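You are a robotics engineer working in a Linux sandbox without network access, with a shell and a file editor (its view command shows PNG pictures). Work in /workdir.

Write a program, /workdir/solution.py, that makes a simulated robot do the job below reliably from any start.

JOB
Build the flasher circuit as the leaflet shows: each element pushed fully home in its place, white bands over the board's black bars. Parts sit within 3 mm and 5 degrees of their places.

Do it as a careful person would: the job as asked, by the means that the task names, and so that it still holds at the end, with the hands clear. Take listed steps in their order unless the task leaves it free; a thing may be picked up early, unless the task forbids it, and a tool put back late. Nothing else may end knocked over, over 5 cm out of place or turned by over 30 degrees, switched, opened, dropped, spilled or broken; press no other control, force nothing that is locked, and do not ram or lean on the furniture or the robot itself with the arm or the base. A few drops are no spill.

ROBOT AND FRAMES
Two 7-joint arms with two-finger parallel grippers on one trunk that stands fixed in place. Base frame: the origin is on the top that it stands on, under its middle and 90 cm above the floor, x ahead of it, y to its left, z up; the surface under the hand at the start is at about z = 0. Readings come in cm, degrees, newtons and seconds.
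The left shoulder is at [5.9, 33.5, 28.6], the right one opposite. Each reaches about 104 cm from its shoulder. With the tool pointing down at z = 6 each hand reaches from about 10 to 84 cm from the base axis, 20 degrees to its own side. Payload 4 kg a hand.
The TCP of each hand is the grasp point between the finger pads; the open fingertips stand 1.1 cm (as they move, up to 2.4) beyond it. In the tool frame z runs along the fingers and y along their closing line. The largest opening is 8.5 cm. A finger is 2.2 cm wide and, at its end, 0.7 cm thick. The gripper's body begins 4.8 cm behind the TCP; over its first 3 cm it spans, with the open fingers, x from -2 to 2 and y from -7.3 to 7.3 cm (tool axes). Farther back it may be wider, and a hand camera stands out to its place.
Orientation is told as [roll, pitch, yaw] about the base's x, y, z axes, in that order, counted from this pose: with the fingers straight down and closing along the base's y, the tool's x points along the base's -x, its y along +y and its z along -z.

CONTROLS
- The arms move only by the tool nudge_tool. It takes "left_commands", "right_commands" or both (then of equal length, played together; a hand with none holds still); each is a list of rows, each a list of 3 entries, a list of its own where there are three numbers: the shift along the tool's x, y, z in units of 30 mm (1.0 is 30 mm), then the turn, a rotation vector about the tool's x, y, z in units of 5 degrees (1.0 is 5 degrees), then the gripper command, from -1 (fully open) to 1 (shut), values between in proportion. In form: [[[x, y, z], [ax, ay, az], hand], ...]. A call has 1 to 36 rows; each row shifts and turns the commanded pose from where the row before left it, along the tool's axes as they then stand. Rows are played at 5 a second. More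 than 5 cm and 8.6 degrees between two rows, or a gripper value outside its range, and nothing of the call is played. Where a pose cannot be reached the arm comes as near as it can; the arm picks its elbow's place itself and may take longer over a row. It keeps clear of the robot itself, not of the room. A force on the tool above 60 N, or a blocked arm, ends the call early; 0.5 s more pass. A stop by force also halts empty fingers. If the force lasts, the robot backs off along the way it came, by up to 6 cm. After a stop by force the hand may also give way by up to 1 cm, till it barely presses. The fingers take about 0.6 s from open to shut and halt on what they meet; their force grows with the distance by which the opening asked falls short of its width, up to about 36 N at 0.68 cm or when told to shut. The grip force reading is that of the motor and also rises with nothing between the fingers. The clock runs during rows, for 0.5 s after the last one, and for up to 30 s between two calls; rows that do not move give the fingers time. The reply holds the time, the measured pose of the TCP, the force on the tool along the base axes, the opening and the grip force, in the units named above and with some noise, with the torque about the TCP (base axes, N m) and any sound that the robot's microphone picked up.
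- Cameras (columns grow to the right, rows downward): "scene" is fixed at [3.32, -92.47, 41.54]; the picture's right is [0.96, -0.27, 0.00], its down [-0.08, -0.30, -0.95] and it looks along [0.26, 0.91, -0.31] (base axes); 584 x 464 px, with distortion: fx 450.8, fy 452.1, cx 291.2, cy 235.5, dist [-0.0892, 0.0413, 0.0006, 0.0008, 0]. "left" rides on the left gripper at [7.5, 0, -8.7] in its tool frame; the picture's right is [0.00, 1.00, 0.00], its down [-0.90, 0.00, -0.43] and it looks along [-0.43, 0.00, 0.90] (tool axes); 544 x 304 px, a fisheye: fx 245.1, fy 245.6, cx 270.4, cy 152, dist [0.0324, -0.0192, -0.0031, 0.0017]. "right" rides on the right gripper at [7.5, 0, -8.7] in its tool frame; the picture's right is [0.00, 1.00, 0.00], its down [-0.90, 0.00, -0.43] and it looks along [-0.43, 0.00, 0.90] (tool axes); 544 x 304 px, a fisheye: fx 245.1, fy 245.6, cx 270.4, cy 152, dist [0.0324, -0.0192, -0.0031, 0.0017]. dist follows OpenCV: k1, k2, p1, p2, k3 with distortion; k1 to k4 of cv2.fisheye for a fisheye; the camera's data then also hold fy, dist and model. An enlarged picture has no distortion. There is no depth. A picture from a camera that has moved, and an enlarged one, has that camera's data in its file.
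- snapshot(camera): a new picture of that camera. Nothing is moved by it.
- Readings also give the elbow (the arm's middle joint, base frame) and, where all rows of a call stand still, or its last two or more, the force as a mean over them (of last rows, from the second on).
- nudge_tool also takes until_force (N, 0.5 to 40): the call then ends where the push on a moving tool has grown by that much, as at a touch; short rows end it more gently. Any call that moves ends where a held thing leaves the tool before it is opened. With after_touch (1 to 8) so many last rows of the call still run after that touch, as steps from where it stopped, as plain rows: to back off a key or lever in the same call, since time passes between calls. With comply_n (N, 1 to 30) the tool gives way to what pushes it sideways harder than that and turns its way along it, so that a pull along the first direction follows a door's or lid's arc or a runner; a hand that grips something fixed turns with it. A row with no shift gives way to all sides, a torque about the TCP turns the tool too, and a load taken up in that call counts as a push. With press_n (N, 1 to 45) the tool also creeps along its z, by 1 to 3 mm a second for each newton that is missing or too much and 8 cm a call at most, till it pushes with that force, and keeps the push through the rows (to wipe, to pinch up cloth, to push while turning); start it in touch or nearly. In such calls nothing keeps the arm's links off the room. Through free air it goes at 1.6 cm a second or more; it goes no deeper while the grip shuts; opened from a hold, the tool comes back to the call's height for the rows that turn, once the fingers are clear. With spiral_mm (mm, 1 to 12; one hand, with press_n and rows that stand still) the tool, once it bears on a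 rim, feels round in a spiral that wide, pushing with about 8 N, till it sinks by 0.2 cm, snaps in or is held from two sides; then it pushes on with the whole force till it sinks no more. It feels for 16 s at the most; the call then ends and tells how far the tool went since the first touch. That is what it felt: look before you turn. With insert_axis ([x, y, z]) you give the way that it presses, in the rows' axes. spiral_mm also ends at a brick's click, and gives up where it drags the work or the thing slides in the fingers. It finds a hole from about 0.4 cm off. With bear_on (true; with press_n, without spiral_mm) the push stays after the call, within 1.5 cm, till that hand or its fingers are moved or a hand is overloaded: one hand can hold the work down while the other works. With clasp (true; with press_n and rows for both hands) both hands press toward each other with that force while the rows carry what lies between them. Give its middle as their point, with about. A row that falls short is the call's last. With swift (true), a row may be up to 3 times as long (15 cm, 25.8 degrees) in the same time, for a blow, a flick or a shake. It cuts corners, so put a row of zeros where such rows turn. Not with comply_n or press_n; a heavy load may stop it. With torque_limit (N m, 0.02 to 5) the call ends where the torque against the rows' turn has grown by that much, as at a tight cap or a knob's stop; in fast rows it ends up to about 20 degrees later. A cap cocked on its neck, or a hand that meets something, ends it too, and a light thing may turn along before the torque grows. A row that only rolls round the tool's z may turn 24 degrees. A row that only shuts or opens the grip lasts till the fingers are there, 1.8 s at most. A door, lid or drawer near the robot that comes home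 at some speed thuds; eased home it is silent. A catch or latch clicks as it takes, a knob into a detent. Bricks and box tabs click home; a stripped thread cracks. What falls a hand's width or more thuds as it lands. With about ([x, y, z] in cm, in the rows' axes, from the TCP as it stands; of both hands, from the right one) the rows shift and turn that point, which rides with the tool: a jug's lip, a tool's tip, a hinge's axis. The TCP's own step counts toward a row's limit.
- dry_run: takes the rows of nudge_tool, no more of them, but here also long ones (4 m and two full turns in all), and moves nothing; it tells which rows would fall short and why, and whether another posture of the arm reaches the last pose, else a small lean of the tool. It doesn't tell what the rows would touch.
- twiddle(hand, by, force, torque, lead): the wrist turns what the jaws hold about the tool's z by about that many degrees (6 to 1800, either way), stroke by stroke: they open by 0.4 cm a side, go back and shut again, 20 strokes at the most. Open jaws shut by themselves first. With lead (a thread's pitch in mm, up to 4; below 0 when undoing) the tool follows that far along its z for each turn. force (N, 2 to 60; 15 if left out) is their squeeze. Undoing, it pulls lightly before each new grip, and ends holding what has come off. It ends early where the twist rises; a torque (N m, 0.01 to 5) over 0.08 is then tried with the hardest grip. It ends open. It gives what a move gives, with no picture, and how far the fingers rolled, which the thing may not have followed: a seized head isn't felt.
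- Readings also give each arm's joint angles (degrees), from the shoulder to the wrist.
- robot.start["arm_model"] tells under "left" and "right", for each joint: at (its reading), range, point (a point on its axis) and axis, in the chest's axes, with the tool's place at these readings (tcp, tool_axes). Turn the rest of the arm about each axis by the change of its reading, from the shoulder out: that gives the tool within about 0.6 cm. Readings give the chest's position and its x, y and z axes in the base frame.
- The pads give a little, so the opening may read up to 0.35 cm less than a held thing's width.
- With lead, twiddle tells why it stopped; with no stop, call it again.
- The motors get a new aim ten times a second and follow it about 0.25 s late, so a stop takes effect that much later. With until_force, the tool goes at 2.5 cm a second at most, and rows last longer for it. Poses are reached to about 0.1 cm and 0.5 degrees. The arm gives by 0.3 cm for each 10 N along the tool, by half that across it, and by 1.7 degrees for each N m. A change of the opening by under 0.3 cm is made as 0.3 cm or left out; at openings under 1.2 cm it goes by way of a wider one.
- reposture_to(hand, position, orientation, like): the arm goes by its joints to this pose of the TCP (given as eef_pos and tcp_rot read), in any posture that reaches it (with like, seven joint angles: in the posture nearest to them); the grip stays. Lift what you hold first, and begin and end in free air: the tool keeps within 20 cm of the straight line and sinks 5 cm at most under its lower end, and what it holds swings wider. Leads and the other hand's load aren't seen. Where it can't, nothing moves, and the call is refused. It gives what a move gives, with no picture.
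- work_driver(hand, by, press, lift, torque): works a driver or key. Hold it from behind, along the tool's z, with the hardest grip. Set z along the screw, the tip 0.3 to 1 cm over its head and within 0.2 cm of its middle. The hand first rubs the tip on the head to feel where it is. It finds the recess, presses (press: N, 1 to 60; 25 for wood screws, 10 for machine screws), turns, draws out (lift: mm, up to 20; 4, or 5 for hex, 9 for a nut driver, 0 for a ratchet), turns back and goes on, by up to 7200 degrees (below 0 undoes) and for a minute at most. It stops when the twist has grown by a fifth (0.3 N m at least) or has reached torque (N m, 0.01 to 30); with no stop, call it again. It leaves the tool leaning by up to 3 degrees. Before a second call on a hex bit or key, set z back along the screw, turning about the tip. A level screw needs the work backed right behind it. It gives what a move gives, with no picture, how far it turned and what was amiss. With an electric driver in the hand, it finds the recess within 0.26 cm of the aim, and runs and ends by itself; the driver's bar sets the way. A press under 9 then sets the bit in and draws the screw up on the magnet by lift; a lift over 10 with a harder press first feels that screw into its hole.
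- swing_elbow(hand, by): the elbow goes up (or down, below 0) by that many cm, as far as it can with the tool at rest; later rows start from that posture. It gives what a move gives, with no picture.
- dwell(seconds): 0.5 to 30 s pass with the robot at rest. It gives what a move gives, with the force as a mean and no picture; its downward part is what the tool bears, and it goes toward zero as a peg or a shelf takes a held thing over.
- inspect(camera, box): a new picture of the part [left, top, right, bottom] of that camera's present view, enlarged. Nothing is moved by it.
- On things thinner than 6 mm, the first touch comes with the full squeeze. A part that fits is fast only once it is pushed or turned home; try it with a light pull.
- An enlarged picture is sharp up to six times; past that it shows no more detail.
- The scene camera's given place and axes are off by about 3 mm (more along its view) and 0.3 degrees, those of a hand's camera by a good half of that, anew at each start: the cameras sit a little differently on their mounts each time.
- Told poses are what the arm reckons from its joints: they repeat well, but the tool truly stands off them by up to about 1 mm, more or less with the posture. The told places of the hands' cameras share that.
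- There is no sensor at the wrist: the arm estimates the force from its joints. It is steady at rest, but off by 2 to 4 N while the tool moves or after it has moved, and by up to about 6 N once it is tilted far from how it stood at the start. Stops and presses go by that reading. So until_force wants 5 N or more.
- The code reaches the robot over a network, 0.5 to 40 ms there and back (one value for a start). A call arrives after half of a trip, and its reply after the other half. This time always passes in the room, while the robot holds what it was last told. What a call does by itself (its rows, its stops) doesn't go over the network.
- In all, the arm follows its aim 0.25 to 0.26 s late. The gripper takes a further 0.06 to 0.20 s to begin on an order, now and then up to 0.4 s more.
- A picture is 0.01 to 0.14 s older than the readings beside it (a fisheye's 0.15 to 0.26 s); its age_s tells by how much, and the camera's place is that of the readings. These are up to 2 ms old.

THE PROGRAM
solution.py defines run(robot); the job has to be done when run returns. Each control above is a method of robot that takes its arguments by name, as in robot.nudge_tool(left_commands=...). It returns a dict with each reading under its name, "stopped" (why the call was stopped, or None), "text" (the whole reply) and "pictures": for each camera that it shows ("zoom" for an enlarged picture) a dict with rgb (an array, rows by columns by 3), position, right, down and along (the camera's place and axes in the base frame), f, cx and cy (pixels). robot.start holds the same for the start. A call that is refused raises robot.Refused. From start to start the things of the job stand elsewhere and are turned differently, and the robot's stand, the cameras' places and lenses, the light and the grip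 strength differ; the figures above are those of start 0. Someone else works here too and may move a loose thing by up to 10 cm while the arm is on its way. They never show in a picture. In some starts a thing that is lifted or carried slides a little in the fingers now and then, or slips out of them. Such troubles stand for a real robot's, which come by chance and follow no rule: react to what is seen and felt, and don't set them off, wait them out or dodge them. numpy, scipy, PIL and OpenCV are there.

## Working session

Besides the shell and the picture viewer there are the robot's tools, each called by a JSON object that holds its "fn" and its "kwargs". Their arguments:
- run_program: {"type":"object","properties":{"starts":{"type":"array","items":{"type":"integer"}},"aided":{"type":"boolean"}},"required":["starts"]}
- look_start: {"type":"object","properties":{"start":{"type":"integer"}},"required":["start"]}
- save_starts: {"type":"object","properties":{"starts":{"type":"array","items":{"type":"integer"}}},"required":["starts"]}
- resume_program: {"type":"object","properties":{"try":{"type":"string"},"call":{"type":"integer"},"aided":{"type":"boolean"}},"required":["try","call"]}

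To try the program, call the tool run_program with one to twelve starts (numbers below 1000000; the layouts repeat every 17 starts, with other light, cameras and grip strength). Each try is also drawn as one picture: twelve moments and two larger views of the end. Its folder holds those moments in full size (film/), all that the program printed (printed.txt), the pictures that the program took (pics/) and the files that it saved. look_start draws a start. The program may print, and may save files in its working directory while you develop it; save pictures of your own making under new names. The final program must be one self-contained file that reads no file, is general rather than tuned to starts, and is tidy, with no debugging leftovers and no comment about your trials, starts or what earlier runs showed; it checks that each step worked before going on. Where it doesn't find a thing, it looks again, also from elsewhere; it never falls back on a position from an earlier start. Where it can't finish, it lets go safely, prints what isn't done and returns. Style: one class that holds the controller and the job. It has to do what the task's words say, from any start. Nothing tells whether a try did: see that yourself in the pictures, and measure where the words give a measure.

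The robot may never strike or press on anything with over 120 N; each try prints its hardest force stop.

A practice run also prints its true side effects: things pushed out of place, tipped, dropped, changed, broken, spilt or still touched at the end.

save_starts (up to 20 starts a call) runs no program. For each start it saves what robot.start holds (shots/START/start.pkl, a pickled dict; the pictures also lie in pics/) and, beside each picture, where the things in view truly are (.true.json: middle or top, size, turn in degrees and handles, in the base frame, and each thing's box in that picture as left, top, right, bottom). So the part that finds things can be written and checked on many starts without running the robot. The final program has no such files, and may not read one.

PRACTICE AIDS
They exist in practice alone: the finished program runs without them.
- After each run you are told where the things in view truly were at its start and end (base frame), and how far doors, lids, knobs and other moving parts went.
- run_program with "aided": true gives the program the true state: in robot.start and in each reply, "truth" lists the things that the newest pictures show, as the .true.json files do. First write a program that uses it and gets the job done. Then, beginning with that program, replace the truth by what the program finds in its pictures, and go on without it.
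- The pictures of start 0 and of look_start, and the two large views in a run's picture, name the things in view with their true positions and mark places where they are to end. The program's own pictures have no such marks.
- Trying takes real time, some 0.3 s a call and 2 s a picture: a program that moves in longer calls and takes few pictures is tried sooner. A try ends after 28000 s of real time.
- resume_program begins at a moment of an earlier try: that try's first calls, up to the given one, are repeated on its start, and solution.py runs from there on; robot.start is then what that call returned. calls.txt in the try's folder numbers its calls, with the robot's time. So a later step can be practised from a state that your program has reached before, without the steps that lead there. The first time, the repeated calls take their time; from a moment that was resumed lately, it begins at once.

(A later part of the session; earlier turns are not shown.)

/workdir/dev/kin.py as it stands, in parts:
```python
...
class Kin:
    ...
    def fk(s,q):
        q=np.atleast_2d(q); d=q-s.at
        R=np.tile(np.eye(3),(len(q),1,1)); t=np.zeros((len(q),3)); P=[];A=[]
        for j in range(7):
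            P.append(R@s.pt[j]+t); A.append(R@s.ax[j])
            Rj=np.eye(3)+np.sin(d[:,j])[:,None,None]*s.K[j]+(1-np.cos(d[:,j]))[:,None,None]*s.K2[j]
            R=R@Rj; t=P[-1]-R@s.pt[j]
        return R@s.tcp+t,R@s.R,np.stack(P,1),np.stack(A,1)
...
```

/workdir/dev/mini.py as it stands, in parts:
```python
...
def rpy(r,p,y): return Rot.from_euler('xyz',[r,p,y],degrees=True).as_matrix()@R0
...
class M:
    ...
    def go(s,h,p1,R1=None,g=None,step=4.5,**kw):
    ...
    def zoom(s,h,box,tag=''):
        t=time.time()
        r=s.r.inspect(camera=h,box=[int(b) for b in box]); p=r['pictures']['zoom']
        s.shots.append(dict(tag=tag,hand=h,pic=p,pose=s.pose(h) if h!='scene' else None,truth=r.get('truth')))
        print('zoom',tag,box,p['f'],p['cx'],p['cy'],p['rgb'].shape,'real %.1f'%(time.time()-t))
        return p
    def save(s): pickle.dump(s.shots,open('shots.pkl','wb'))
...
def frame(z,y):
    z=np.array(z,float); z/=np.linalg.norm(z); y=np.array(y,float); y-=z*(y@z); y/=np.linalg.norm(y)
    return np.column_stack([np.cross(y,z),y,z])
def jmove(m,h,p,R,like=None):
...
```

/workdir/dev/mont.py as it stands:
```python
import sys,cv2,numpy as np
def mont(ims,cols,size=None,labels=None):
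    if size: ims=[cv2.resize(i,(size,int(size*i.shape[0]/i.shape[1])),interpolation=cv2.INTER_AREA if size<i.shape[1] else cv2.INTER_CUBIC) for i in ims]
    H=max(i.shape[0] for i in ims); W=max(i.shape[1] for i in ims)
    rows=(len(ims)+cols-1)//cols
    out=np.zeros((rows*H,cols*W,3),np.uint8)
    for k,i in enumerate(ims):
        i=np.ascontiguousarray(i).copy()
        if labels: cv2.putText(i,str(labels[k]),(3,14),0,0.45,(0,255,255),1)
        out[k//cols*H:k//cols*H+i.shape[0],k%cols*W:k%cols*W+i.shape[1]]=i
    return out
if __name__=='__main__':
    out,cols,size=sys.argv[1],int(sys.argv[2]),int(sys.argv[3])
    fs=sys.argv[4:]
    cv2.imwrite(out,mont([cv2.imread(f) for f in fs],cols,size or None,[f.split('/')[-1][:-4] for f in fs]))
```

View /workdir/pics/c.png

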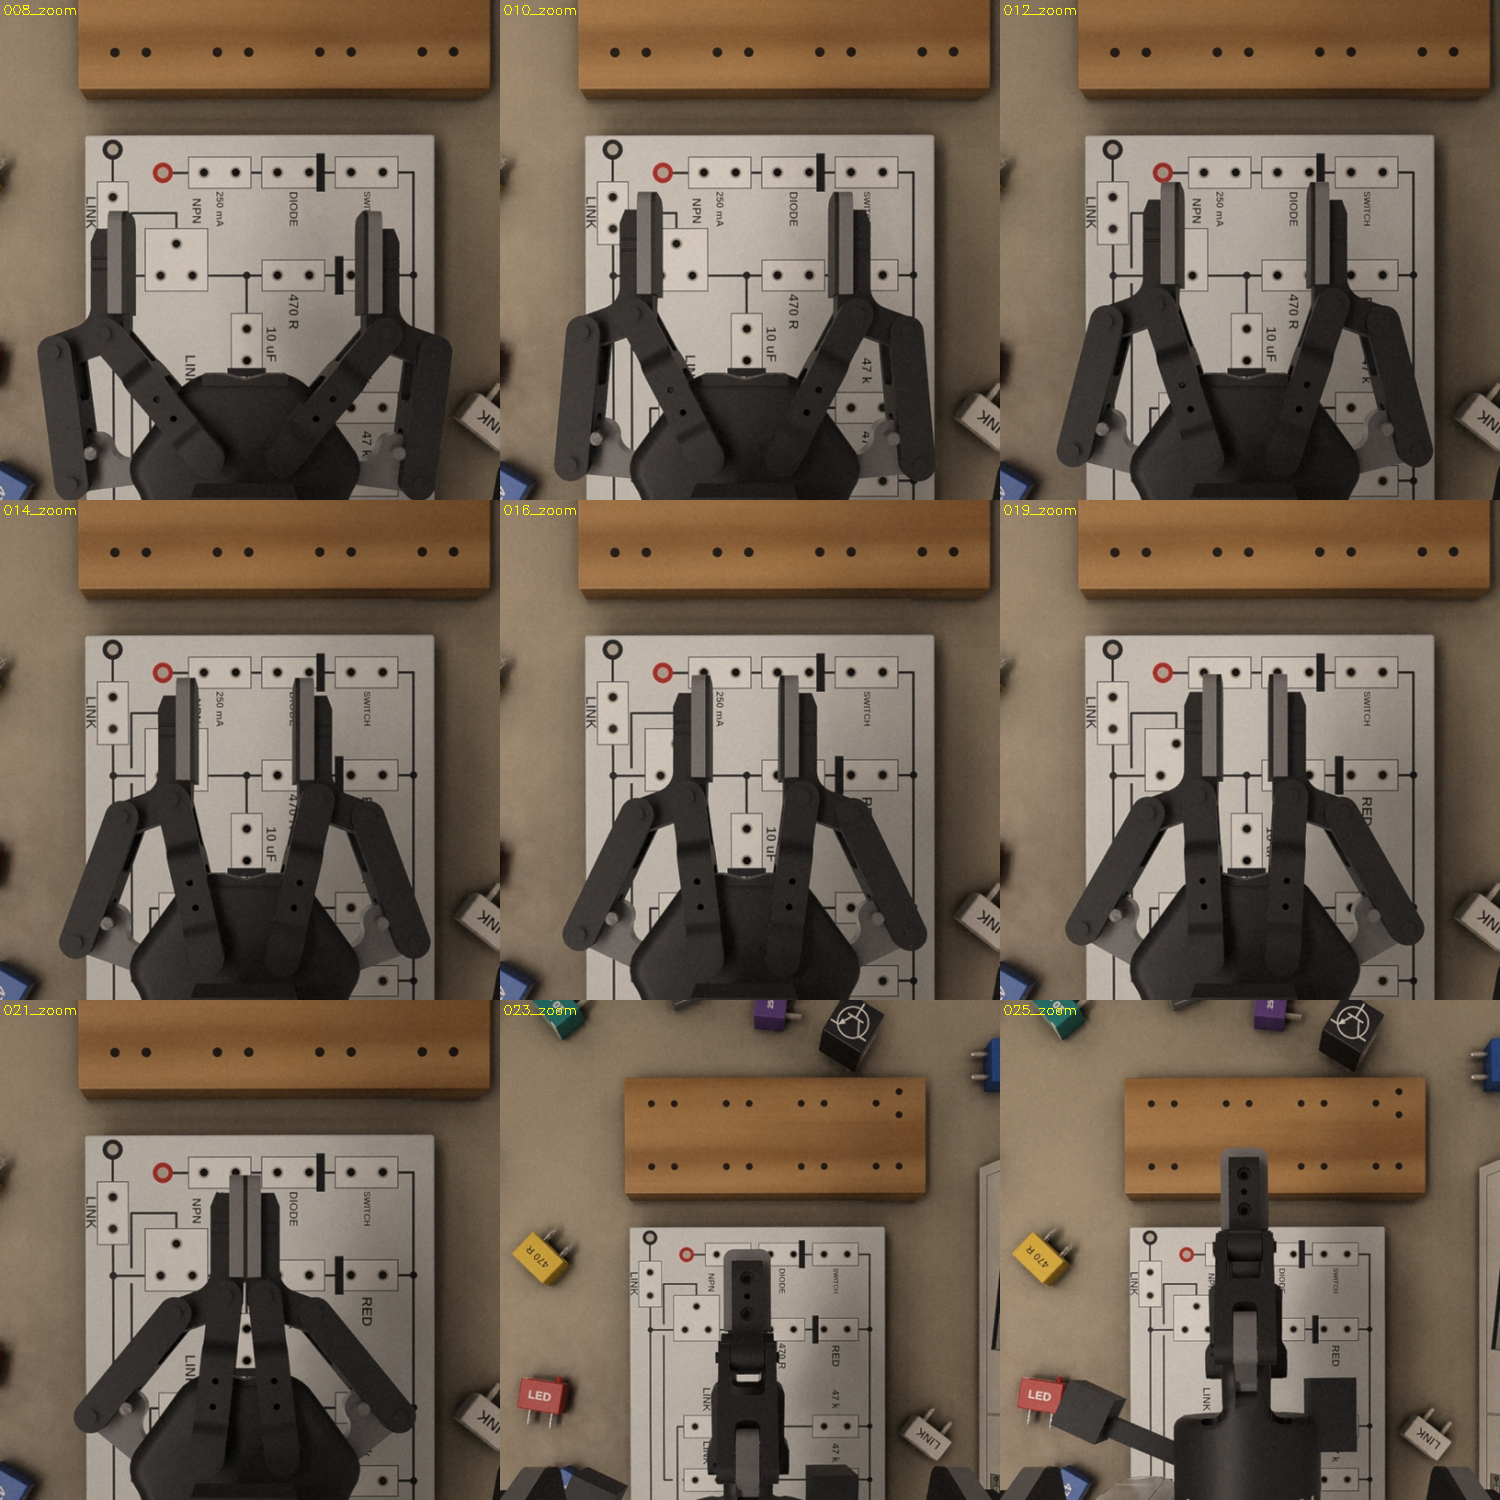

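```bash
cd /workdir
cat > dev/boardmeas.py <<'EOF'
import pickle,numpy as np,cv2,glob
from scipy.optimize import least_squares
np.set_printoptions(precision=3,suppress=True,linewidth=170)
sh=pickle.load(open('runs/004_start0/shots.pkl','rb'))
def ortho(p,z,xr,yr,res):
    xs=xr[1]-(np.arange(int((xr[1]-xr[0])*res))+.5)/res; ys=yr[1]-(np.arange(int((yr[1]-yr[0])*res))+.5)/res
    X,Y=np.meshgrid(xs,ys,indexing='ij'); d=np.stack([X,Y,X*0+z],-1)-p['position']; Z=d@p['along']
    u=p['f']*(d@p['right'])/Z+p['cx']; v=p['f']*(d@p['down'])/Z+p['cy']
    return cv2.remap(p['rgb'],u.astype(np.float32),v.astype(np.float32),cv2.INTER_CUBIC)
allp=[]
for s in range(17):
    f=sorted(glob.glob(f'runs/00[56]_start{s}/shots.pkl'))[0]
    p=[x for x in pickle.load(open(f,'rb')) if x['tag']=='board'][0]['pic']
    allp.append(p)
ims=[s['pic'] for s in sh if s['tag']=='boardpart']
res=40; xr=(22,47); yr=(-24,11)
out=np.zeros((25*res,35*res,3),np.uint8)
for p in ims:
    o=ortho(p,2.4,xr,yr,res); m=cv2.erode((o.max(2)>0).astype(np.uint8),np.ones((9,9)))>0
    out[m]=np.maximum(out[m],o[m])*0+o[m]
cv2.imwrite('pics/a.png',out[:,:,::-1])
EOF
python3 dev/boardmeas.py
```

```text
(no output)
```

View /workdir/pics/a.png

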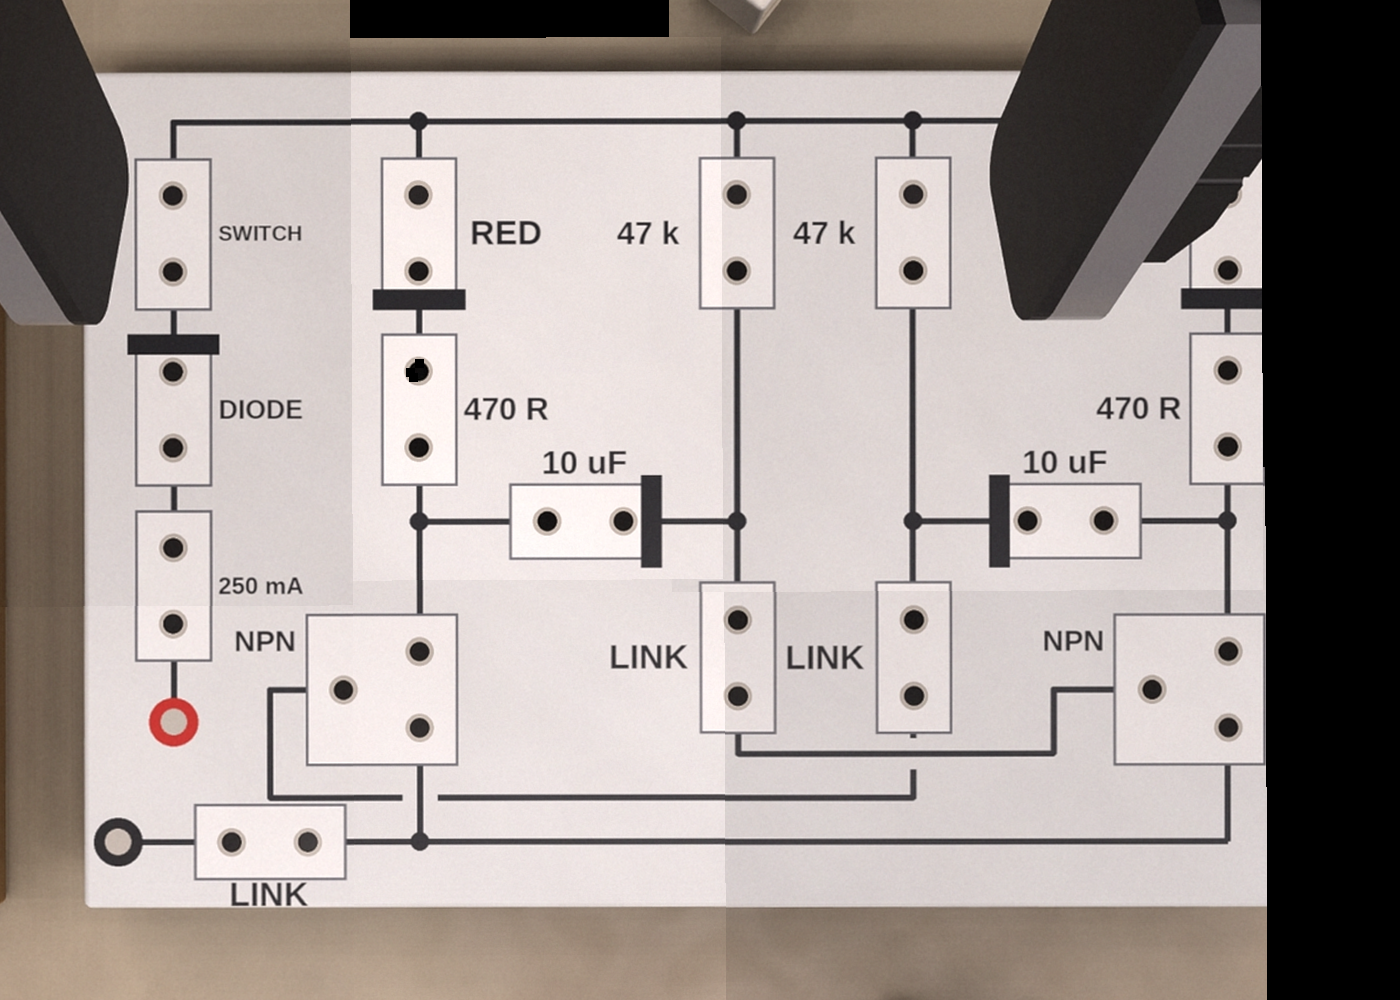

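```bash
cd /workdir; cat >> dev/boardmeas.py <<'EOF'
from scipy.spatial.transform import Rotation as Rot
px=[(173,195),(173,271),(173,372),(173,448),(173,548),(173,624),(419,195),(419,271),(419,371),(419,447),(737,194),(737,270),(913,194),(913,270),(1228,194),(1228,270),(1228,370),(1228,446),(547,521),(623,521),(1027,520),(1103,520),(738,620),(738,696),(914,620),(914,696),(420,652),(420,728),(343,690),(1228,651),(1228,727),(1152,689),(232,842),(308,842),(419,121),(737,121),(913,120),(419,521),(737,521),(913,521),(1228,520),(420,841)]
T=np.array([[(489-v)/40.1,(703-u)/40.1] for u,v in px])
def blobs(p):
    g=cv2.cvtColor(p['rgb'],cv2.COLOR_RGB2GRAY).astype(np.float32)
    s=0.25*p['f']/40/1.3
    d=cv2.GaussianBlur(g,(0,0),s*1.6)-cv2.GaussianBlur(g,(0,0),s*.9)
    mx=(d==cv2.dilate(d,np.ones((7,7))))&(d>6)
    out=[]
    for v,u in zip(*np.nonzero(mx)):
        if 1<u<d.shape[1]-2 and 1<v<d.shape[0]-2:
            out.append([u+.5*(d[v,u+1]-d[v,u-1])/(2*d[v,u]-d[v,u+1]-d[v,u-1]),v+.5*(d[v+1,u]-d[v-1,u])/(2*d[v,u]-d[v+1,u]-d[v-1,u])])
    return np.array(out)
def proj(p,P):
    d=P-p['position']; Z=d@p['along']; return np.stack([p['f']*(d@p['right'])/Z+p['cx'],p['f']*(d@p['down'])/Z+p['cy']],-1)
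obs=[];X0=[]
for p in allp:
    b=blobs(p); r=p['along']+np.outer((b[:,0]-p['cx'])/p['f'],p['right'])+np.outer((b[:,1]-p['cy'])/p['f'],p['down'])
    W=(p['position']+r*((2.4-p['position'][2])/r[:,2])[:,None])[:,:2]
    best=max((( (np.linalg.norm((T+o)[:,None]-W[None],axis=2).min(1)<.25).sum(),tuple(o)) for o in W-T[22]))
    o=np.array(best[1]); D=np.linalg.norm((T+o)[:,None]-W[None],axis=2); k=np.nonzero(D.min(1)<.3)[0]
    obs.append((k,b[D.argmin(1)[k]])); X0+= [o[0],o[1],2.4,0,0,0]
def res_(x):
    t=x[:T.size].reshape(-1,2); r=[]
    for i,(p,(k,uv)) in enumerate(zip(allp,obs)):
        y=x[T.size+6*i:][:6]
        r.append((proj(p,Rot.from_rotvec(y[3:]).apply(np.c_[t[k],0*k])+y[:3])-uv).ravel())
        r.append([(y[2]-2.4)*3,y[3]*50,y[4]*50])
    r.append([100*(t[0,0]-t[14,0]),100*(t[0]-T[0])[0],100*(t[0]-T[0])[1]])
    return np.concatenate(r)
s=least_squares(res_,np.r_[T.ravel(),X0],loss='soft_l1',f_scale=.3)
t=s.x[:T.size].reshape(-1,2); print(np.median(np.abs(s.fun)))
print(np.hstack([t[:21],t[21:]]))
Y=s.x[T.size:].reshape(-1,6); Y[:,3:]*=57.3; print(Y)
# board outline
for i in (0,6,14):
    p=allp[i]; y=Y[i]; o=ortho(p,y[2],(y[0]-13,y[0]+13),(y[1]-18,y[1]+18),40).mean(2)
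    a=np.abs(np.diff(o[:,500:900].mean(1))); b=np.abs(np.diff(o[300:700].mean(0)))
    print(13-(a[:120].argmax()+1)/40,13-(a[-120:].argmax()+1+len(a)-120)/40,18-(b[:130].argmax()+1)/40,18-(b[-130:].argmax()+1+len(b)-130)/40)
EOF
python3 dev/boardmeas.py
```

```text
0.02628616085095814
[[  7.332  13.217  -0.852 -10.136]
 [  5.424  13.219  -3.323  -0.942]
 [  2.876  13.222  -5.231  -0.942]
 [  1.006  13.221  -3.322  -5.364]
 [ -1.505  13.221  -5.23   -5.364]
 [ -3.415  13.22   -4.122   7.041]
 [  7.327   7.044  -6.034   7.041]
 [  5.453   7.045  -5.08    8.953]
 [  2.906   7.046  -4.12  -13.257]
 [  0.998   7.046  -6.035 -13.258]
 [  7.329  -0.944  -5.08  -11.344]
 [  5.42   -0.942  -8.892  11.76 ]
 [  7.33   -5.366  -8.893   9.853]
 [  5.421  -5.365   9.158   7.037]
 [  7.332 -13.258   9.16   -0.945]
 [  5.459 -13.258   9.162  -5.36 ]
 [  2.909 -13.254  -0.859   7.026]
 [  1.001 -13.251  -0.858  -0.928]
 [ -0.858   3.826  -0.859  -5.368]
 [ -0.857   1.947  -0.857 -13.233]
 [ -0.853  -8.258  -8.881   7.04 ]]
[[34.898 -6.575  2.517 -0.137 -0.007  0.019]
 [34.484 -7.002  2.937 -0.317  0.224 -0.49 ]
 [34.92  -6.572  2.251 -0.176 -0.158 -0.115]
 [34.712 -6.721  2.462 -0.117  0.109 -0.046]
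 [35.06  -6.216  2.121 -0.003 -0.039  0.126]
 [34.708  8.372  1.93  -0.129  0.041  0.067]
 [34.973 13.746  2.368 -0.063 -0.12   0.054]
 [34.845 -6.74   2.429 -0.169 -0.136 -0.103]
 [34.422 13.364  2.442 -0.254  0.106  0.087]
 [35.15  -6.562  2.461 -0.319 -0.403  0.133]
 [29.583  3.317  2.199 -0.111 -0.053 -0.043]
 [34.885  7.991  2.22  -0.378  0.254  0.35 ]
 [34.85  13.487  2.658 -0.039 -0.171  0.018]
 [29.532 -1.702  2.49  -0.182  0.028 -0.092]
 [34.674 13.386  2.078 -0.131 -0.138  0.166]
 [34.951 -6.752  2.381 -0.144 -0.104 -0.05 ]
 [34.809 -6.516  2.894 -0.068 -0.029  0.158]]
10.425 -10.55 15.475 -14.75
10.425 -10.55 17.975 -15.575000000000003
10.425 -10.55 17.975 -15.575000000000003
```

```bash
cd /workdir
cat dev/mini.py > solution.py; cat >> solution.py <<'EOF'
import re
def extra(m): return ' | '.join(l for l in m.last['text'].split('\n') if not re.match(r'(left_|right_|time|chest|right joints|left joints)',l))
def run(robot):
    sys.stdout=open('log.txt','w',buffering=1)
    m=M(robot)
    def nd(h,d,w=(0,0,0),n=1,hold=0,g=None,**kw):
        if g is not None: m.g[h]=g
        g=m.g[h]
        m.last=robot.nudge_tool(**{h+'_commands':[[[v/3/n for v in d],[v/5/n for v in w],g]]*n+[[[0,0,0],[0,0,0],g]]*hold},**kw)
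        print('nd',h,d,kw,'->',m.last[h+'_eef_pos'],m.last[h+'_tcp_rot'],'F',m.last[h+'_wrist_force'],m.last[h+'_moment'],'gap',m.last[h+'_finger_gap'],m.last[h+'_grasp_force'],extra(m)[:150])
    def truth(name):
        r=robot.snapshot(camera='scene'); print([ (t['centre'],t['yaw'],t['tilt'],t['foot_top_z']) for t in r['truth'] if t['name']==name])
    a=np.radians(-134); pin=np.array([np.cos(a),np.sin(a),0])
    c=np.array([16.9,7.2,0.85])-0.75*pin
    R=frame([0,0,-1],np.cross([0,0,-1],pin))
    jmove(m,'right',[33,-15,28],rpy(0,0,0))
    jmove(m,'left',c+[0,0,8],R)
    nd('left',[0,0,0],g=1-4.6/4.25)
    m.zoom('left',[200,110,340,250],'pregrasp')
    m.go('left',c+[0,0,1.65],R,step=1,until_force=6)
    nd('left',[0,0,0],g=1)
    m.go('left',c+[0,0,14],R)
    m.zoom('left',[200,130,340,270],'inA')
    RA=frame([0,-1,0],[1,0,0])
    if RA[2,0]>0: RA=frame([0,-1,0],[-1,0,0])
    H=np.array([32,0,19.])
    jmove(m,'left',H+[0,1.65,0],RA)
    m.zoom('left',[200,130,340,270],'inA')
    RB=rpy(0,0,0)
    jmove(m,'right',H+[0,0,8],RB)
    nd('right',[0,0,0],g=1-3.4/4.25)
    m.zoom('right',[200,100,340,240],'preB')
    m.go('right',H+[0,0,2.0],RB,step=1,until_force=6)
    m.zoom('right',[200,120,340,260],'atB')
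    m.zoom('left',[200,120,340,260],'atB_A')
    nd('right',[0,0,0],g=1)
    nd('left',[0,0,0],g=1-5/4.25)
    nd('left',[0,0,-8],n=3)
    m.zoom('right',[215,140,325,250],'inB')
    m.zoom('left',[215,110,325,220],'inB_A')
    jmove(m,'left',[30,25,25],rpy(0,0,0))
    place=np.array([34.7+2.0,-6.65+7.05,2.4])
    m.go('right',place+[0,0,3.25+1.5+3],RB)
    m.go('right',place+[0,0,3.25+1.5+3],RB)
    m.zoom('right',[180,60,360,240],'hover')
    m.zoom('right',[225,120,315,210],'hover')
    m.go('right',place+[0,0,3.25+1.5+0.4],RB)
    m.zoom('right',[225,120,315,210],'low')
    m.save()
    for i in range(12): nd('right',[0,0,0.2])
    truth('yellow resistor')
    m.zoom('right',[225,120,315,210],'low')
    m.save()
EOF
```

```text
(no output)
```

{"fn": "run_program", "kwargs": {"starts": [0], "aided": true}}

```text
start 0: the program ran to its end; ended at 53 s after 42 calls; force stops 0; side effects: flasher low4 is still touched; picture: runs/008_start0/film.png
truly, at the start (base frame, cm): plug-in transistor middle [42.3, 24.6, 2.0], turned -122.0 degrees; plug-in transistor middle [58.7, -33.3, 2.0], turned 161.0 degrees; plug-in capacitor middle [18.4, 28.4, 0.9], turned -51.0 degrees; plug-in capacitor middle [39.0, -36.5, 0.9], turned -82.0 degrees; yellow resistor middle [16.9, 7.2, 0.9], turned -44.0 degrees; yellow resistor middle [48.1, -37.6, 0.9], turned -136.0 degrees; blue resistor middle [54.8, 23.0, 0.9], turned 91.0 degrees; blue resistor middle [17.9, -12.7, 0.9], turned 60.0 degrees; red lamp module middle [16.5, -5.3, 0.9], turned 171.0 degrees; green lamp module middle [16.1, -21.2, 0.9], turned -131.0 degrees; bridging plug middle [24.0, -34.1, 2.2], turned 131.0 degrees; bridging plug middle [49.4, -8.0, 0.9], turned -38.0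 degrees; bridging plug middle [9.6, 15.7, 0.9], turned 46.0 degrees; plug-in fuse middle [36.6, 28.3, 0.9], turned -96.0 degrees; plug-in diode middle [51.4, -26.2, 0.9], turned -79.0 degrees; plug-in switch middle [28.5, 30.7, 0.9], turned 22.0 degrees
truly, at the end (base frame, cm): plug-in transistor middle [42.3, 24.6, 2.0], turned -122.0 degrees; plug-in transistor middle [58.7, -33.3, 2.0], turned 161.0 degrees; plug-in capacitor middle [18.4, 28.4, 0.9], turned -51.0 degrees; plug-in capacitor middle [39.0, -36.5, 0.9], turned -82.0 degrees; yellow resistor middle [36.8, 0.5, 4.4], turned 180.0 degrees; yellow resistor middle [48.1, -37.6, 0.9], turned -136.0 degrees; blue resistor middle [54.8, 23.0, 0.9], turned 91.0 degrees; blue resistor middle [17.9, -12.7, 0.9], turned 60.0 degrees; red lamp module middle [16.5, -5.3, 0.9], turned 171.0 degrees; green lamp module middle [16.1, -21.2, 0.9], turned -131.0 degrees; bridging plug middle [24.0, -34.1, 2.2], turned 131.0 degrees; bridging plug middle [49.4, -8.0, 0.9], turned -38.0 degrees; bridging plug middle [9.6, 15.7, 0.9], turned 46.0 degrees; plug-in fuse middle [36.6, 28.3, 0.9], turned -96.0 degrees; plug-in diode middle [51.4, -26.2, 0.9], turned -79.0 degrees; plug-in switch middle [28.5, 30.7, 0.9], turned 22.0 degrees
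solution.py:91: UserWarning: Gimbal lock detected. Setting third angle to zero since it is not possible to uniquely determine all angles.
  jmove(m,'left',H+[0,1.65,0],RA)
```

```bash
cd /workdir; grep -v '^zoom' runs/008*/log.txt | cut -c1-260; python3 dev/mont.py pics/c.png 4 400 $(ls runs/008*/pics/*zoom.png)
```

```text
jmove right dq [ -5.  -6.   1.  18.  -2. -12.   6.] qerr [ 0.  -0.1  0.3  0.1 -0.1  0.   0.3] err [ 0.06 -0.06  0.01] [ 0.1 -0.   0.1] dt 1.5 real 1.5 None
jmove left dq [  61.    9.   19.   44.    8.  -54. -100.] qerr [ 0.2 -0.1 -0.2  0.   0.5  0.1 -0.8] err [-0.04  0.04  0.  ] [-0.1  0.2  0.1] dt 5.8 real 4.5 None
nd left [0, 0, 0] {} -> [17.38, 7.77, 8.86] [-0.1, -0.2, 46.1] F [-0.1, 0.3, -1.1] [0.13, -0.13, -0.01] gap 4.63 0.1 
go left 7 err [ 0.01 -0.05  0.02] [0.  0.2 0.1] None t 11.4 real 2.5 [58.9, 32.3, -8.9, 137.6, 25.1, 11.5, 42.7] [-0.5, -0.1, 0.6]
nd left [0, 0, 0] {} -> [17.49, 7.69, 2.51] [0.1, 0.3, 46.0] F [0.0, -0.1, 0.5] [0.06, 0.05, -0.12] gap 3.6 36.2 
go left 3 err [-0.1  -0.01  0.02] [0.1 0.1 0. ] None t 14.2 real 1.6 [40.4, 12.6, -29.3, 129.0, 9.6, 40.4, 57.5] [-0.8, 1.1, -1.3]
jmove left dq [ -49.   51.   17.   10. -100.   38.  -37.] qerr [ 0.3 -0.   0.3  0.3 -0.4  0.3  0.2] err [-0.01  0.04 -0.06] [ 0.3  -0.07  0.07] dt 9.2 real 10.0 None
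jmove right dq [ 19.  14.  -4. -14.   6.   2. -23.] qerr [-1.6  0.3 -2.3 -0.1  0.9  0.2 -0.7] err [ 0.   -0.02 -0.04] [-0.1  0.   0.1] dt 1.9 real 2.2 None
nd right [0, 0, 0] {} -> [32.04, -0.02, 26.99] [0.0, 0.0, 0.1] F [0.7, -0.2, -0.5] [0.04, 0.14, 0.04] gap 3.44 0.0 
go right 6 err [-0.02  0.01 -0.01] [-0.1  0.   0.1] None t 29.6 real 4.2 [34.6, 22.8, -23.5, 99.1, 10.3, 60.3, 118.4] [0.0, 1.1, -0.2]
nd right [0, 0, 0] {} -> [31.97, 0.03, 21.0] [0.0, 0.0, 0.2] F [0.9, 2.1, 0.3] [-0.28, 0.11, -0.15] gap 1.68 35.8 
nd left [0, 0, 0] {} -> [31.96, 1.65, 18.96] [-41.4, -90.0, -48.5] F [5.7, -2.7, -1.6] [-0.28, 0.02, -0.91] gap 4.96 0.0 
nd left [0, 0, -8] {} -> [31.01, 6.57, 18.99] [-68.1, -89.6, -23.5] F [5.5, -1.6, -1.3] [-0.08, 0.03, -0.79] gap 4.96 0.1 the left upper arm leant on something, up to 60 N | hardest press of base, trunk or arm so far: 55 N | stops so far: 1 | stopped in row 3 
jmove left dq [ 20. -65.  -7. -17.  78. -20. 144.] qerr [-4.2  0.  -3.8 -0.  -0.5 -0.   0.3] err [-0.02  0.01 -0.01] [-0.2 -0.1  0.3] dt 8.0 real 8.7 None
go right 3 err [-0.04 -0.06 -0.1 ] [-0.1 -0.1  0.1] None t 42.7 real 1.7 [33.7, 35.9, -20.3, 101.3, 16.5, 45.9, 118.0] [0.3, 0.4, -1.0]
go right 1 err [-0.01  0.03  0.12] [-0.1  0.   0.1] None t 43.4 real 0.9 [33.7, 35.7, -20.4, 101.1, 16.5, 46.2, 118.0] [-0.1, -0.2, -1.1]
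go right 1 err [ 0.   -0.01 -0.05] [ 0.3  0.1 -0.4] None t 44.1 real 1.1 [34.2, 38.3, -19.4, 102.9, 17.8, 41.5, 116.5] [1.3, -0.9, -0.9]
nd right [0, 0, 0.2] {} -> [36.74, 0.45, 7.31] [0.3, 0.0, -0.4] F [-0.8, 1.1, -0.9] [-0.32, -0.09, 0.11] gap 1.68 35.9 hardest press of base, trunk or arm so far: 55 N | stops so far: 1
nd right [0, 0, 0.2] {} -> [36.73, 0.45, 7.25] [0.3, 0.0, -0.4] F [0.4, 1.4, 1.7] [-0.18, 0.03, 0.12] gap 1.68 35.9 hardest press of base, trunk or arm so far: 55 N | stops so far: 1
nd right [0, 0, 0.2] {} -> [36.73, 0.44, 7.25] [0.2, 0.0, -0.4] F [-0.5, 0.5, 6.4] [-0.31, 0.11, 0.1] gap 1.68 36.0 hardest press of base, trunk or arm so far: 55 N | stops so far: 1
nd right [0, 0, 0.2] {} -> [36.73, 0.45, 7.25] [0.1, 0.0, -0.4] F [-1.4, -0.4, 10.5] [-0.37, 0.12, 0.12] gap 1.68 36.0 hardest press of base, trunk or arm so far: 55 N | stops so far: 1
nd right [0, 0, 0.2] {} -> [36.73, 0.44, 7.25] [0.2, 0.0, -0.4] F [-1.9, 0.1, 14.1] [-0.43, 0.15, 0.11] gap 1.68 35.7 hardest press of base, trunk or arm so far: 55 N | stops so far: 1
nd right [0, 0, 0.2] {} -> [36.73, 0.45, 7.25] [0.1, 0.0, -0.4] F [-2.7, -1.8, 19.2] [-0.53, 0.22, 0.11] gap 1.68 36.6 hardest press of base, trunk or arm so far: 55 N | stops so far: 1
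nd right [0, 0, 0.2] {} -> [36.73, 0.45, 7.24] [0.1, 0.0, -0.4] F [-3.0, -1.4, 22.8] [-0.56, 0.26, 0.13] gap 1.68 35.1 hardest press of base, trunk or arm so far: 55 N | stops so far: 1
nd right [0, 0, 0.2] {} -> [36.73, 0.45, 7.24] [0.2, 0.0, -0.4] F [-3.7, -2.1, 27.0] [-0.61, 0.31, 0.11] gap 1.68 35.6 hardest press of base, trunk or arm so far: 55 N | stops so far: 1
nd right [0, 0, 0.2] {} -> [36.73, 0.45, 7.24] [0.2, 0.0, -0.4] F [-4.7, -3.5, 31.4] [-0.58, 0.32, 0.12] gap 1.68 35.5 hardest press of base, trunk or arm so far: 55 N | stops so far: 1
nd right [0, 0, 0.2] {} -> [36.73, 0.45, 7.24] [0.2, -0.1, -0.3] F [-5.4, -4.6, 35.3] [-0.57, 0.34, 0.09] gap 1.68 35.7 hardest press of base, trunk or arm so far: 55 N | stops so far: 1
nd right [0, 0, 0.2] {} -> [36.73, 0.45, 7.24] [0.2, -0.1, -0.3] F [-6.5, -5.8, 39.8] [-0.59, 0.36, 0.11] gap 1.68 36.3 hardest press of base, trunk or arm so far: 55 N | stops so far: 1
nd right [0, 0, 0.2] {} -> [36.73, 0.45, 7.24] [0.3, -0.1, -0.3] F [-7.4, -6.6, 43.6] [-0.59, 0.35, 0.12] gap 1.68 35.7 hardest press of base, trunk or arm so far: 55 N | stops so far: 1
[([36.8, 0.5, 4.4], 180.0, 180, [2.4, 6.4]), ([48.1, -37.6, 0.9], -136.0, 93, [0.0, 1.9])]
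```

View /workdir/pics/c.png

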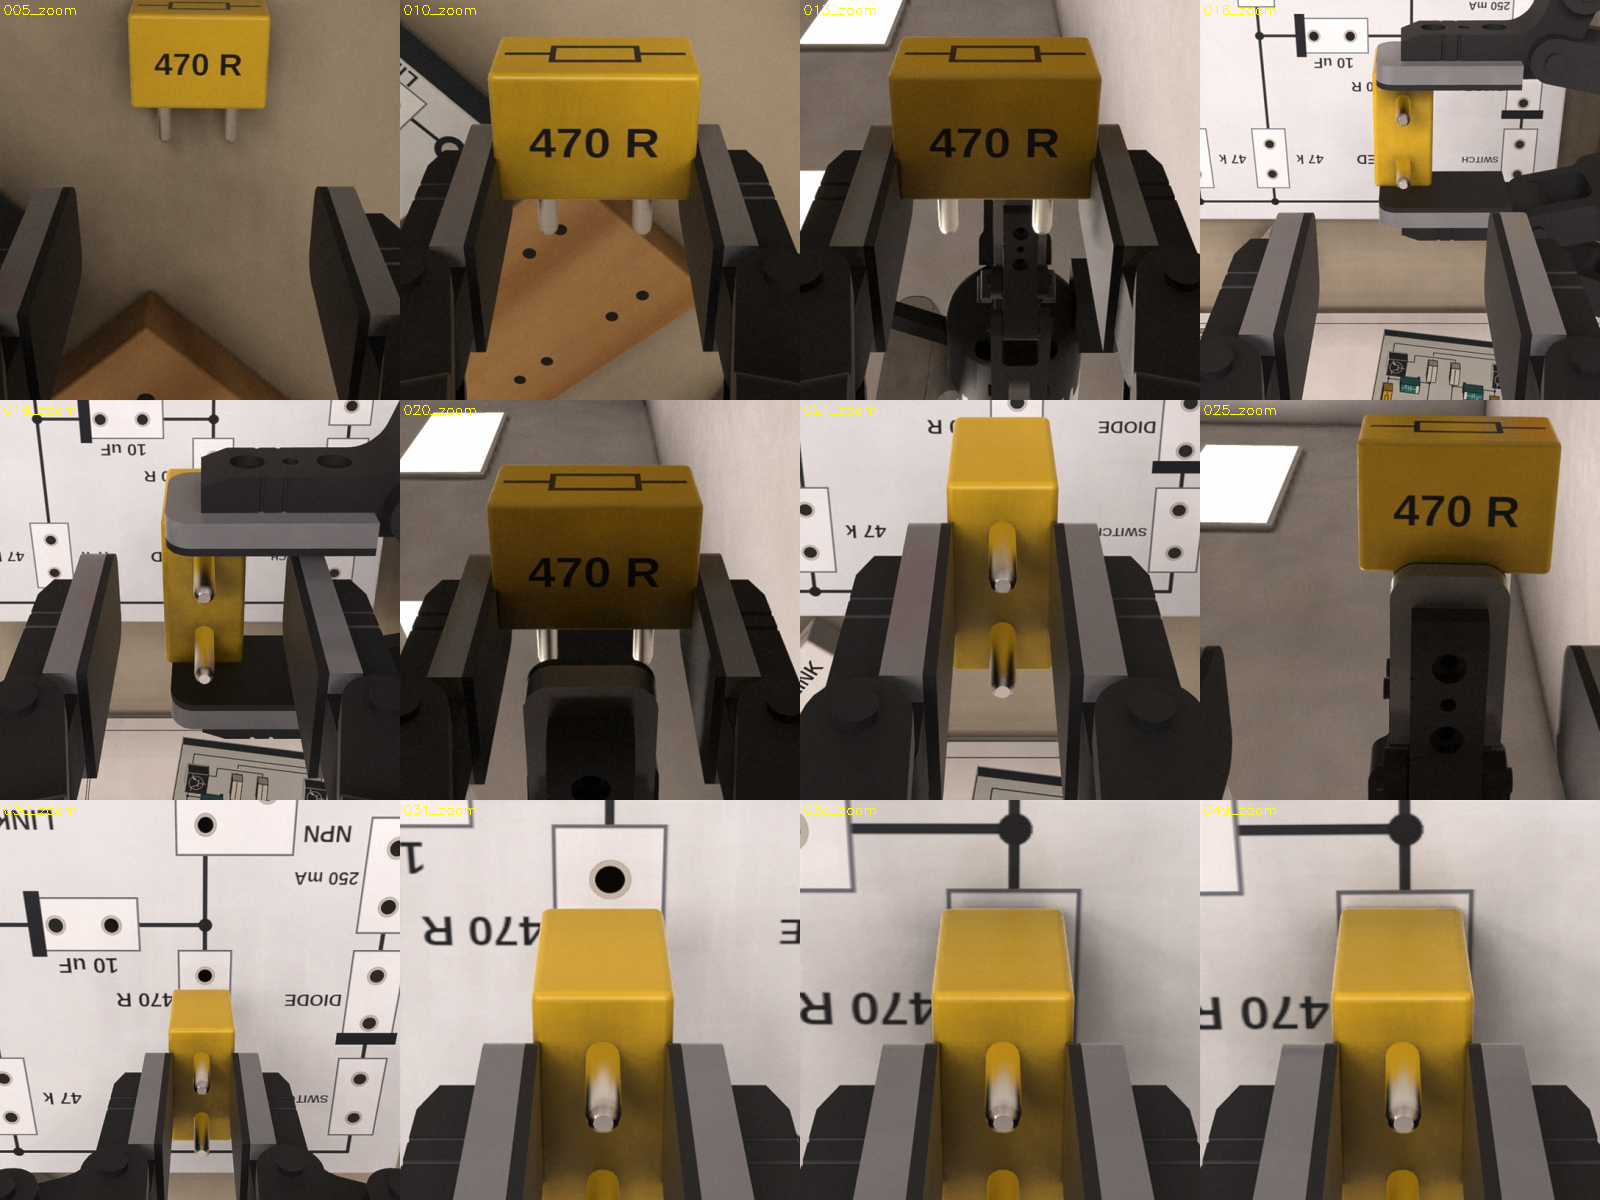

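```bash
cd /workdir; cat > dev/ikpred.py <<'EOF'
import re,glob,pickle,sys,numpy as np
sys.path.insert(0,'dev')
from kin import *
from scipy.spatial.transform import Slerp
np.set_printoptions(precision=1,suppress=True,linewidth=170)
def follow(k,q0,q1,W):
    p0,R0,_,_=k.fk(q0); p1,R1,_,_=k.fk(q1); q=q0[None].copy()
    sl=Slerp([0,1],Rot.from_matrix([R0[0],R1[0]]))
    for t in np.linspace(0,1,30)[1:]:
        for _ in range(2):
            p,R,P,A=k.fk(q)
            e=np.r_[(p0+(p1-p0)*t-p)[0]/30,Rot.from_matrix(sl(t).as_matrix()@R[0].T).as_rotvec()]
            J=np.concatenate([np.cross(A,p[:,None]-P)/30,A],2)[0]
            q=q+(W[:,None]*J)@np.linalg.solve(J.T@(W[:,None]*J)+1e-6*np.eye(6),e)
    return q[0]
for s in (0,1,3,6,9,12):
    st=pickle.load(open(f'shots/{s}/start.pkl','rb'))
    q={h:np.radians(st[h+'_joint angles']) for h in('left','right')}
    for l in open(glob.glob(f'runs/00[56]_start{s}/log.txt')[0]):
        if not l.startswith('go'): continue
        h=l.split()[1]; q1=np.radians(eval(re.findall(r'\[[^\]]*\]',l)[2]))
        k=Kin(st['arm_model'][h],np.array(st['chest position']))
        if np.abs(q1-q[h]).max()>.1 and s in (0,1,3):
            f=follow(k,q[h],q1,np.ones(7))
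            print(s,h,np.degrees(q[h]),np.degrees(q1),'elbow err',k.fk(f)[2][0,3]-k.fk(q1)[2][0,3])
        q[h]=q1
EOF
python3 dev/ikpred.py; python3 dev/mont.py pics/c.png 3 500 runs/008_start0/film/0[678]*
```

```text
0 left [-11.3  12.5 -39.1  89.8   8.   80.5 151.6] [-23.4  12.  -34.9  84.2   4.8  95.4 168.5] elbow err [ 0.  0. -0.]
0 right [ 22.3  11.6 -19.3  89.    3.9  80.1 138.2] [  7.6  35.  -14.   47.7   4.8 107.5 161.3] elbow err [-0.1  0.2  0. ]
0 right [  7.8  35.2 -14.   47.5   4.8 107.6 161.2] [ 16.5   5.3 -23.4  90.4  -4.2  92.4 140.2] elbow err [-0.1  0.1  0. ]
0 right [ 16.5   5.3 -23.4  90.4  -4.2  92.4 140.2] [ -9.2  14.4 -13.5  79.5   2.2  96.7 175.6] elbow err [-0.1  0.6  0. ]
0 left [-23.4  12.  -34.9  84.2   4.8  95.4 168.5] [ -1.9  37.1 -33.4  48.   15.5 108.7 156.2] elbow err [-0.1 -0.1  0. ]
0 left [ -1.9  37.1 -33.4  48.   15.5 108.7 156.2] [ -4.4   4.5 -42.2  92.3  -2.9  92.  142.4] elbow err [-0. -0.  0.]
0 left [ -4.4   4.5 -42.2  92.3  -2.9  92.  142.4] [ 14.   27.6 -42.   79.8   9.9  85.3 124.9] elbow err [-0.1 -0.1  0. ]
1 left [ -5.3  19.4 -43.7  84.4  13.5  81.5 141.6] [-27.6  12.9 -40.8  84.1   6.1  95.6 167. ] elbow err [-0. -0.  0.]
1 right [-36.4  37.6 -79.8  88.7  37.1  84.7 135.2] [ -8.2  46.4 -68.9  46.2  38.2 114.9 140.9] elbow err [ 0.1 -0.1 -0.1]
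1 right [ -8.4  46.  -69.1  46.8  38.4 114.5 141.2] [-24.   22.  -86.7  89.6  13.1  93.7 116.7] elbow err [-0.1  0.1  0.1]
1 right [-24.   22.  -86.7  89.6  13.1  93.7 116.7] [-44.3  36.5 -86.6  77.9  29.9 105.9 142.9] elbow err [-0.  0.  0.]
1 left [-27.6  12.9 -40.8  84.1   6.1  95.6 167. ] [ -3.6  37.8 -37.8  48.1  17.9 108.9 154.9] elbow err [-0. -0.  0.]
1 left [ -3.6  37.8 -37.8  48.1  17.9 108.9 154.9] [ -7.8   5.2 -47.1  92.   -2.1  92.  140.6] elbow err [-0. -0.  0.]
1 left [ -7.8   5.2 -47.1  92.   -2.1  92.  140.6] [ 12.1  28.5 -45.6  79.6  11.5  85.7 123.5] elbow err [-0.1 -0.1  0. ]
3 left [  4.6  17.5 -29.8  82.8   8.7  82.  145.5] [-15.5  10.9 -24.8  84.5   3.1  95.4 170.7] elbow err [-0.  -0.1  0. ]
3 right [-26.5  32.1 -66.6  81.8  29.4  84.8 140.7] [ -6.5  43.7 -59.5  46.1  31.8 112.9 144.7] elbow err [ 0. -0. -0.]
3 right [ -6.5  43.6 -59.5  46.2  31.9 112.8 144.7] [-22.4  14.6 -75.7  90.6   6.6  91.5 126.2] elbow err [-0.1  0.1  0. ]
3 right [-22.4  14.6 -75.7  90.6   6.6  91.5 126.2] [-41.8  27.5 -71.3  78.1  21.4 101.1 153.1] elbow err [ 0. -0. -0.]
3 left [-15.5  10.9 -24.8  84.5   3.1  95.4 170.7] [  1.   35.7 -24.9  48.4  10.6 107.7 159.4] elbow err [-0.1 -0.1  0. ]
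3 left [  1.   35.7 -24.9  48.4  10.6 107.7 159.4] [  3.    3.7 -33.6  92.5  -4.   92.2 143.3] elbow err [-0. -0.  0.]
3 left [  3.    3.7 -33.6  92.5  -4.   92.2 143.3] [ 19.   25.5 -33.2  80.1   6.   84.8 128.9] elbow err [ 0.2  0.2 -0.1]
```

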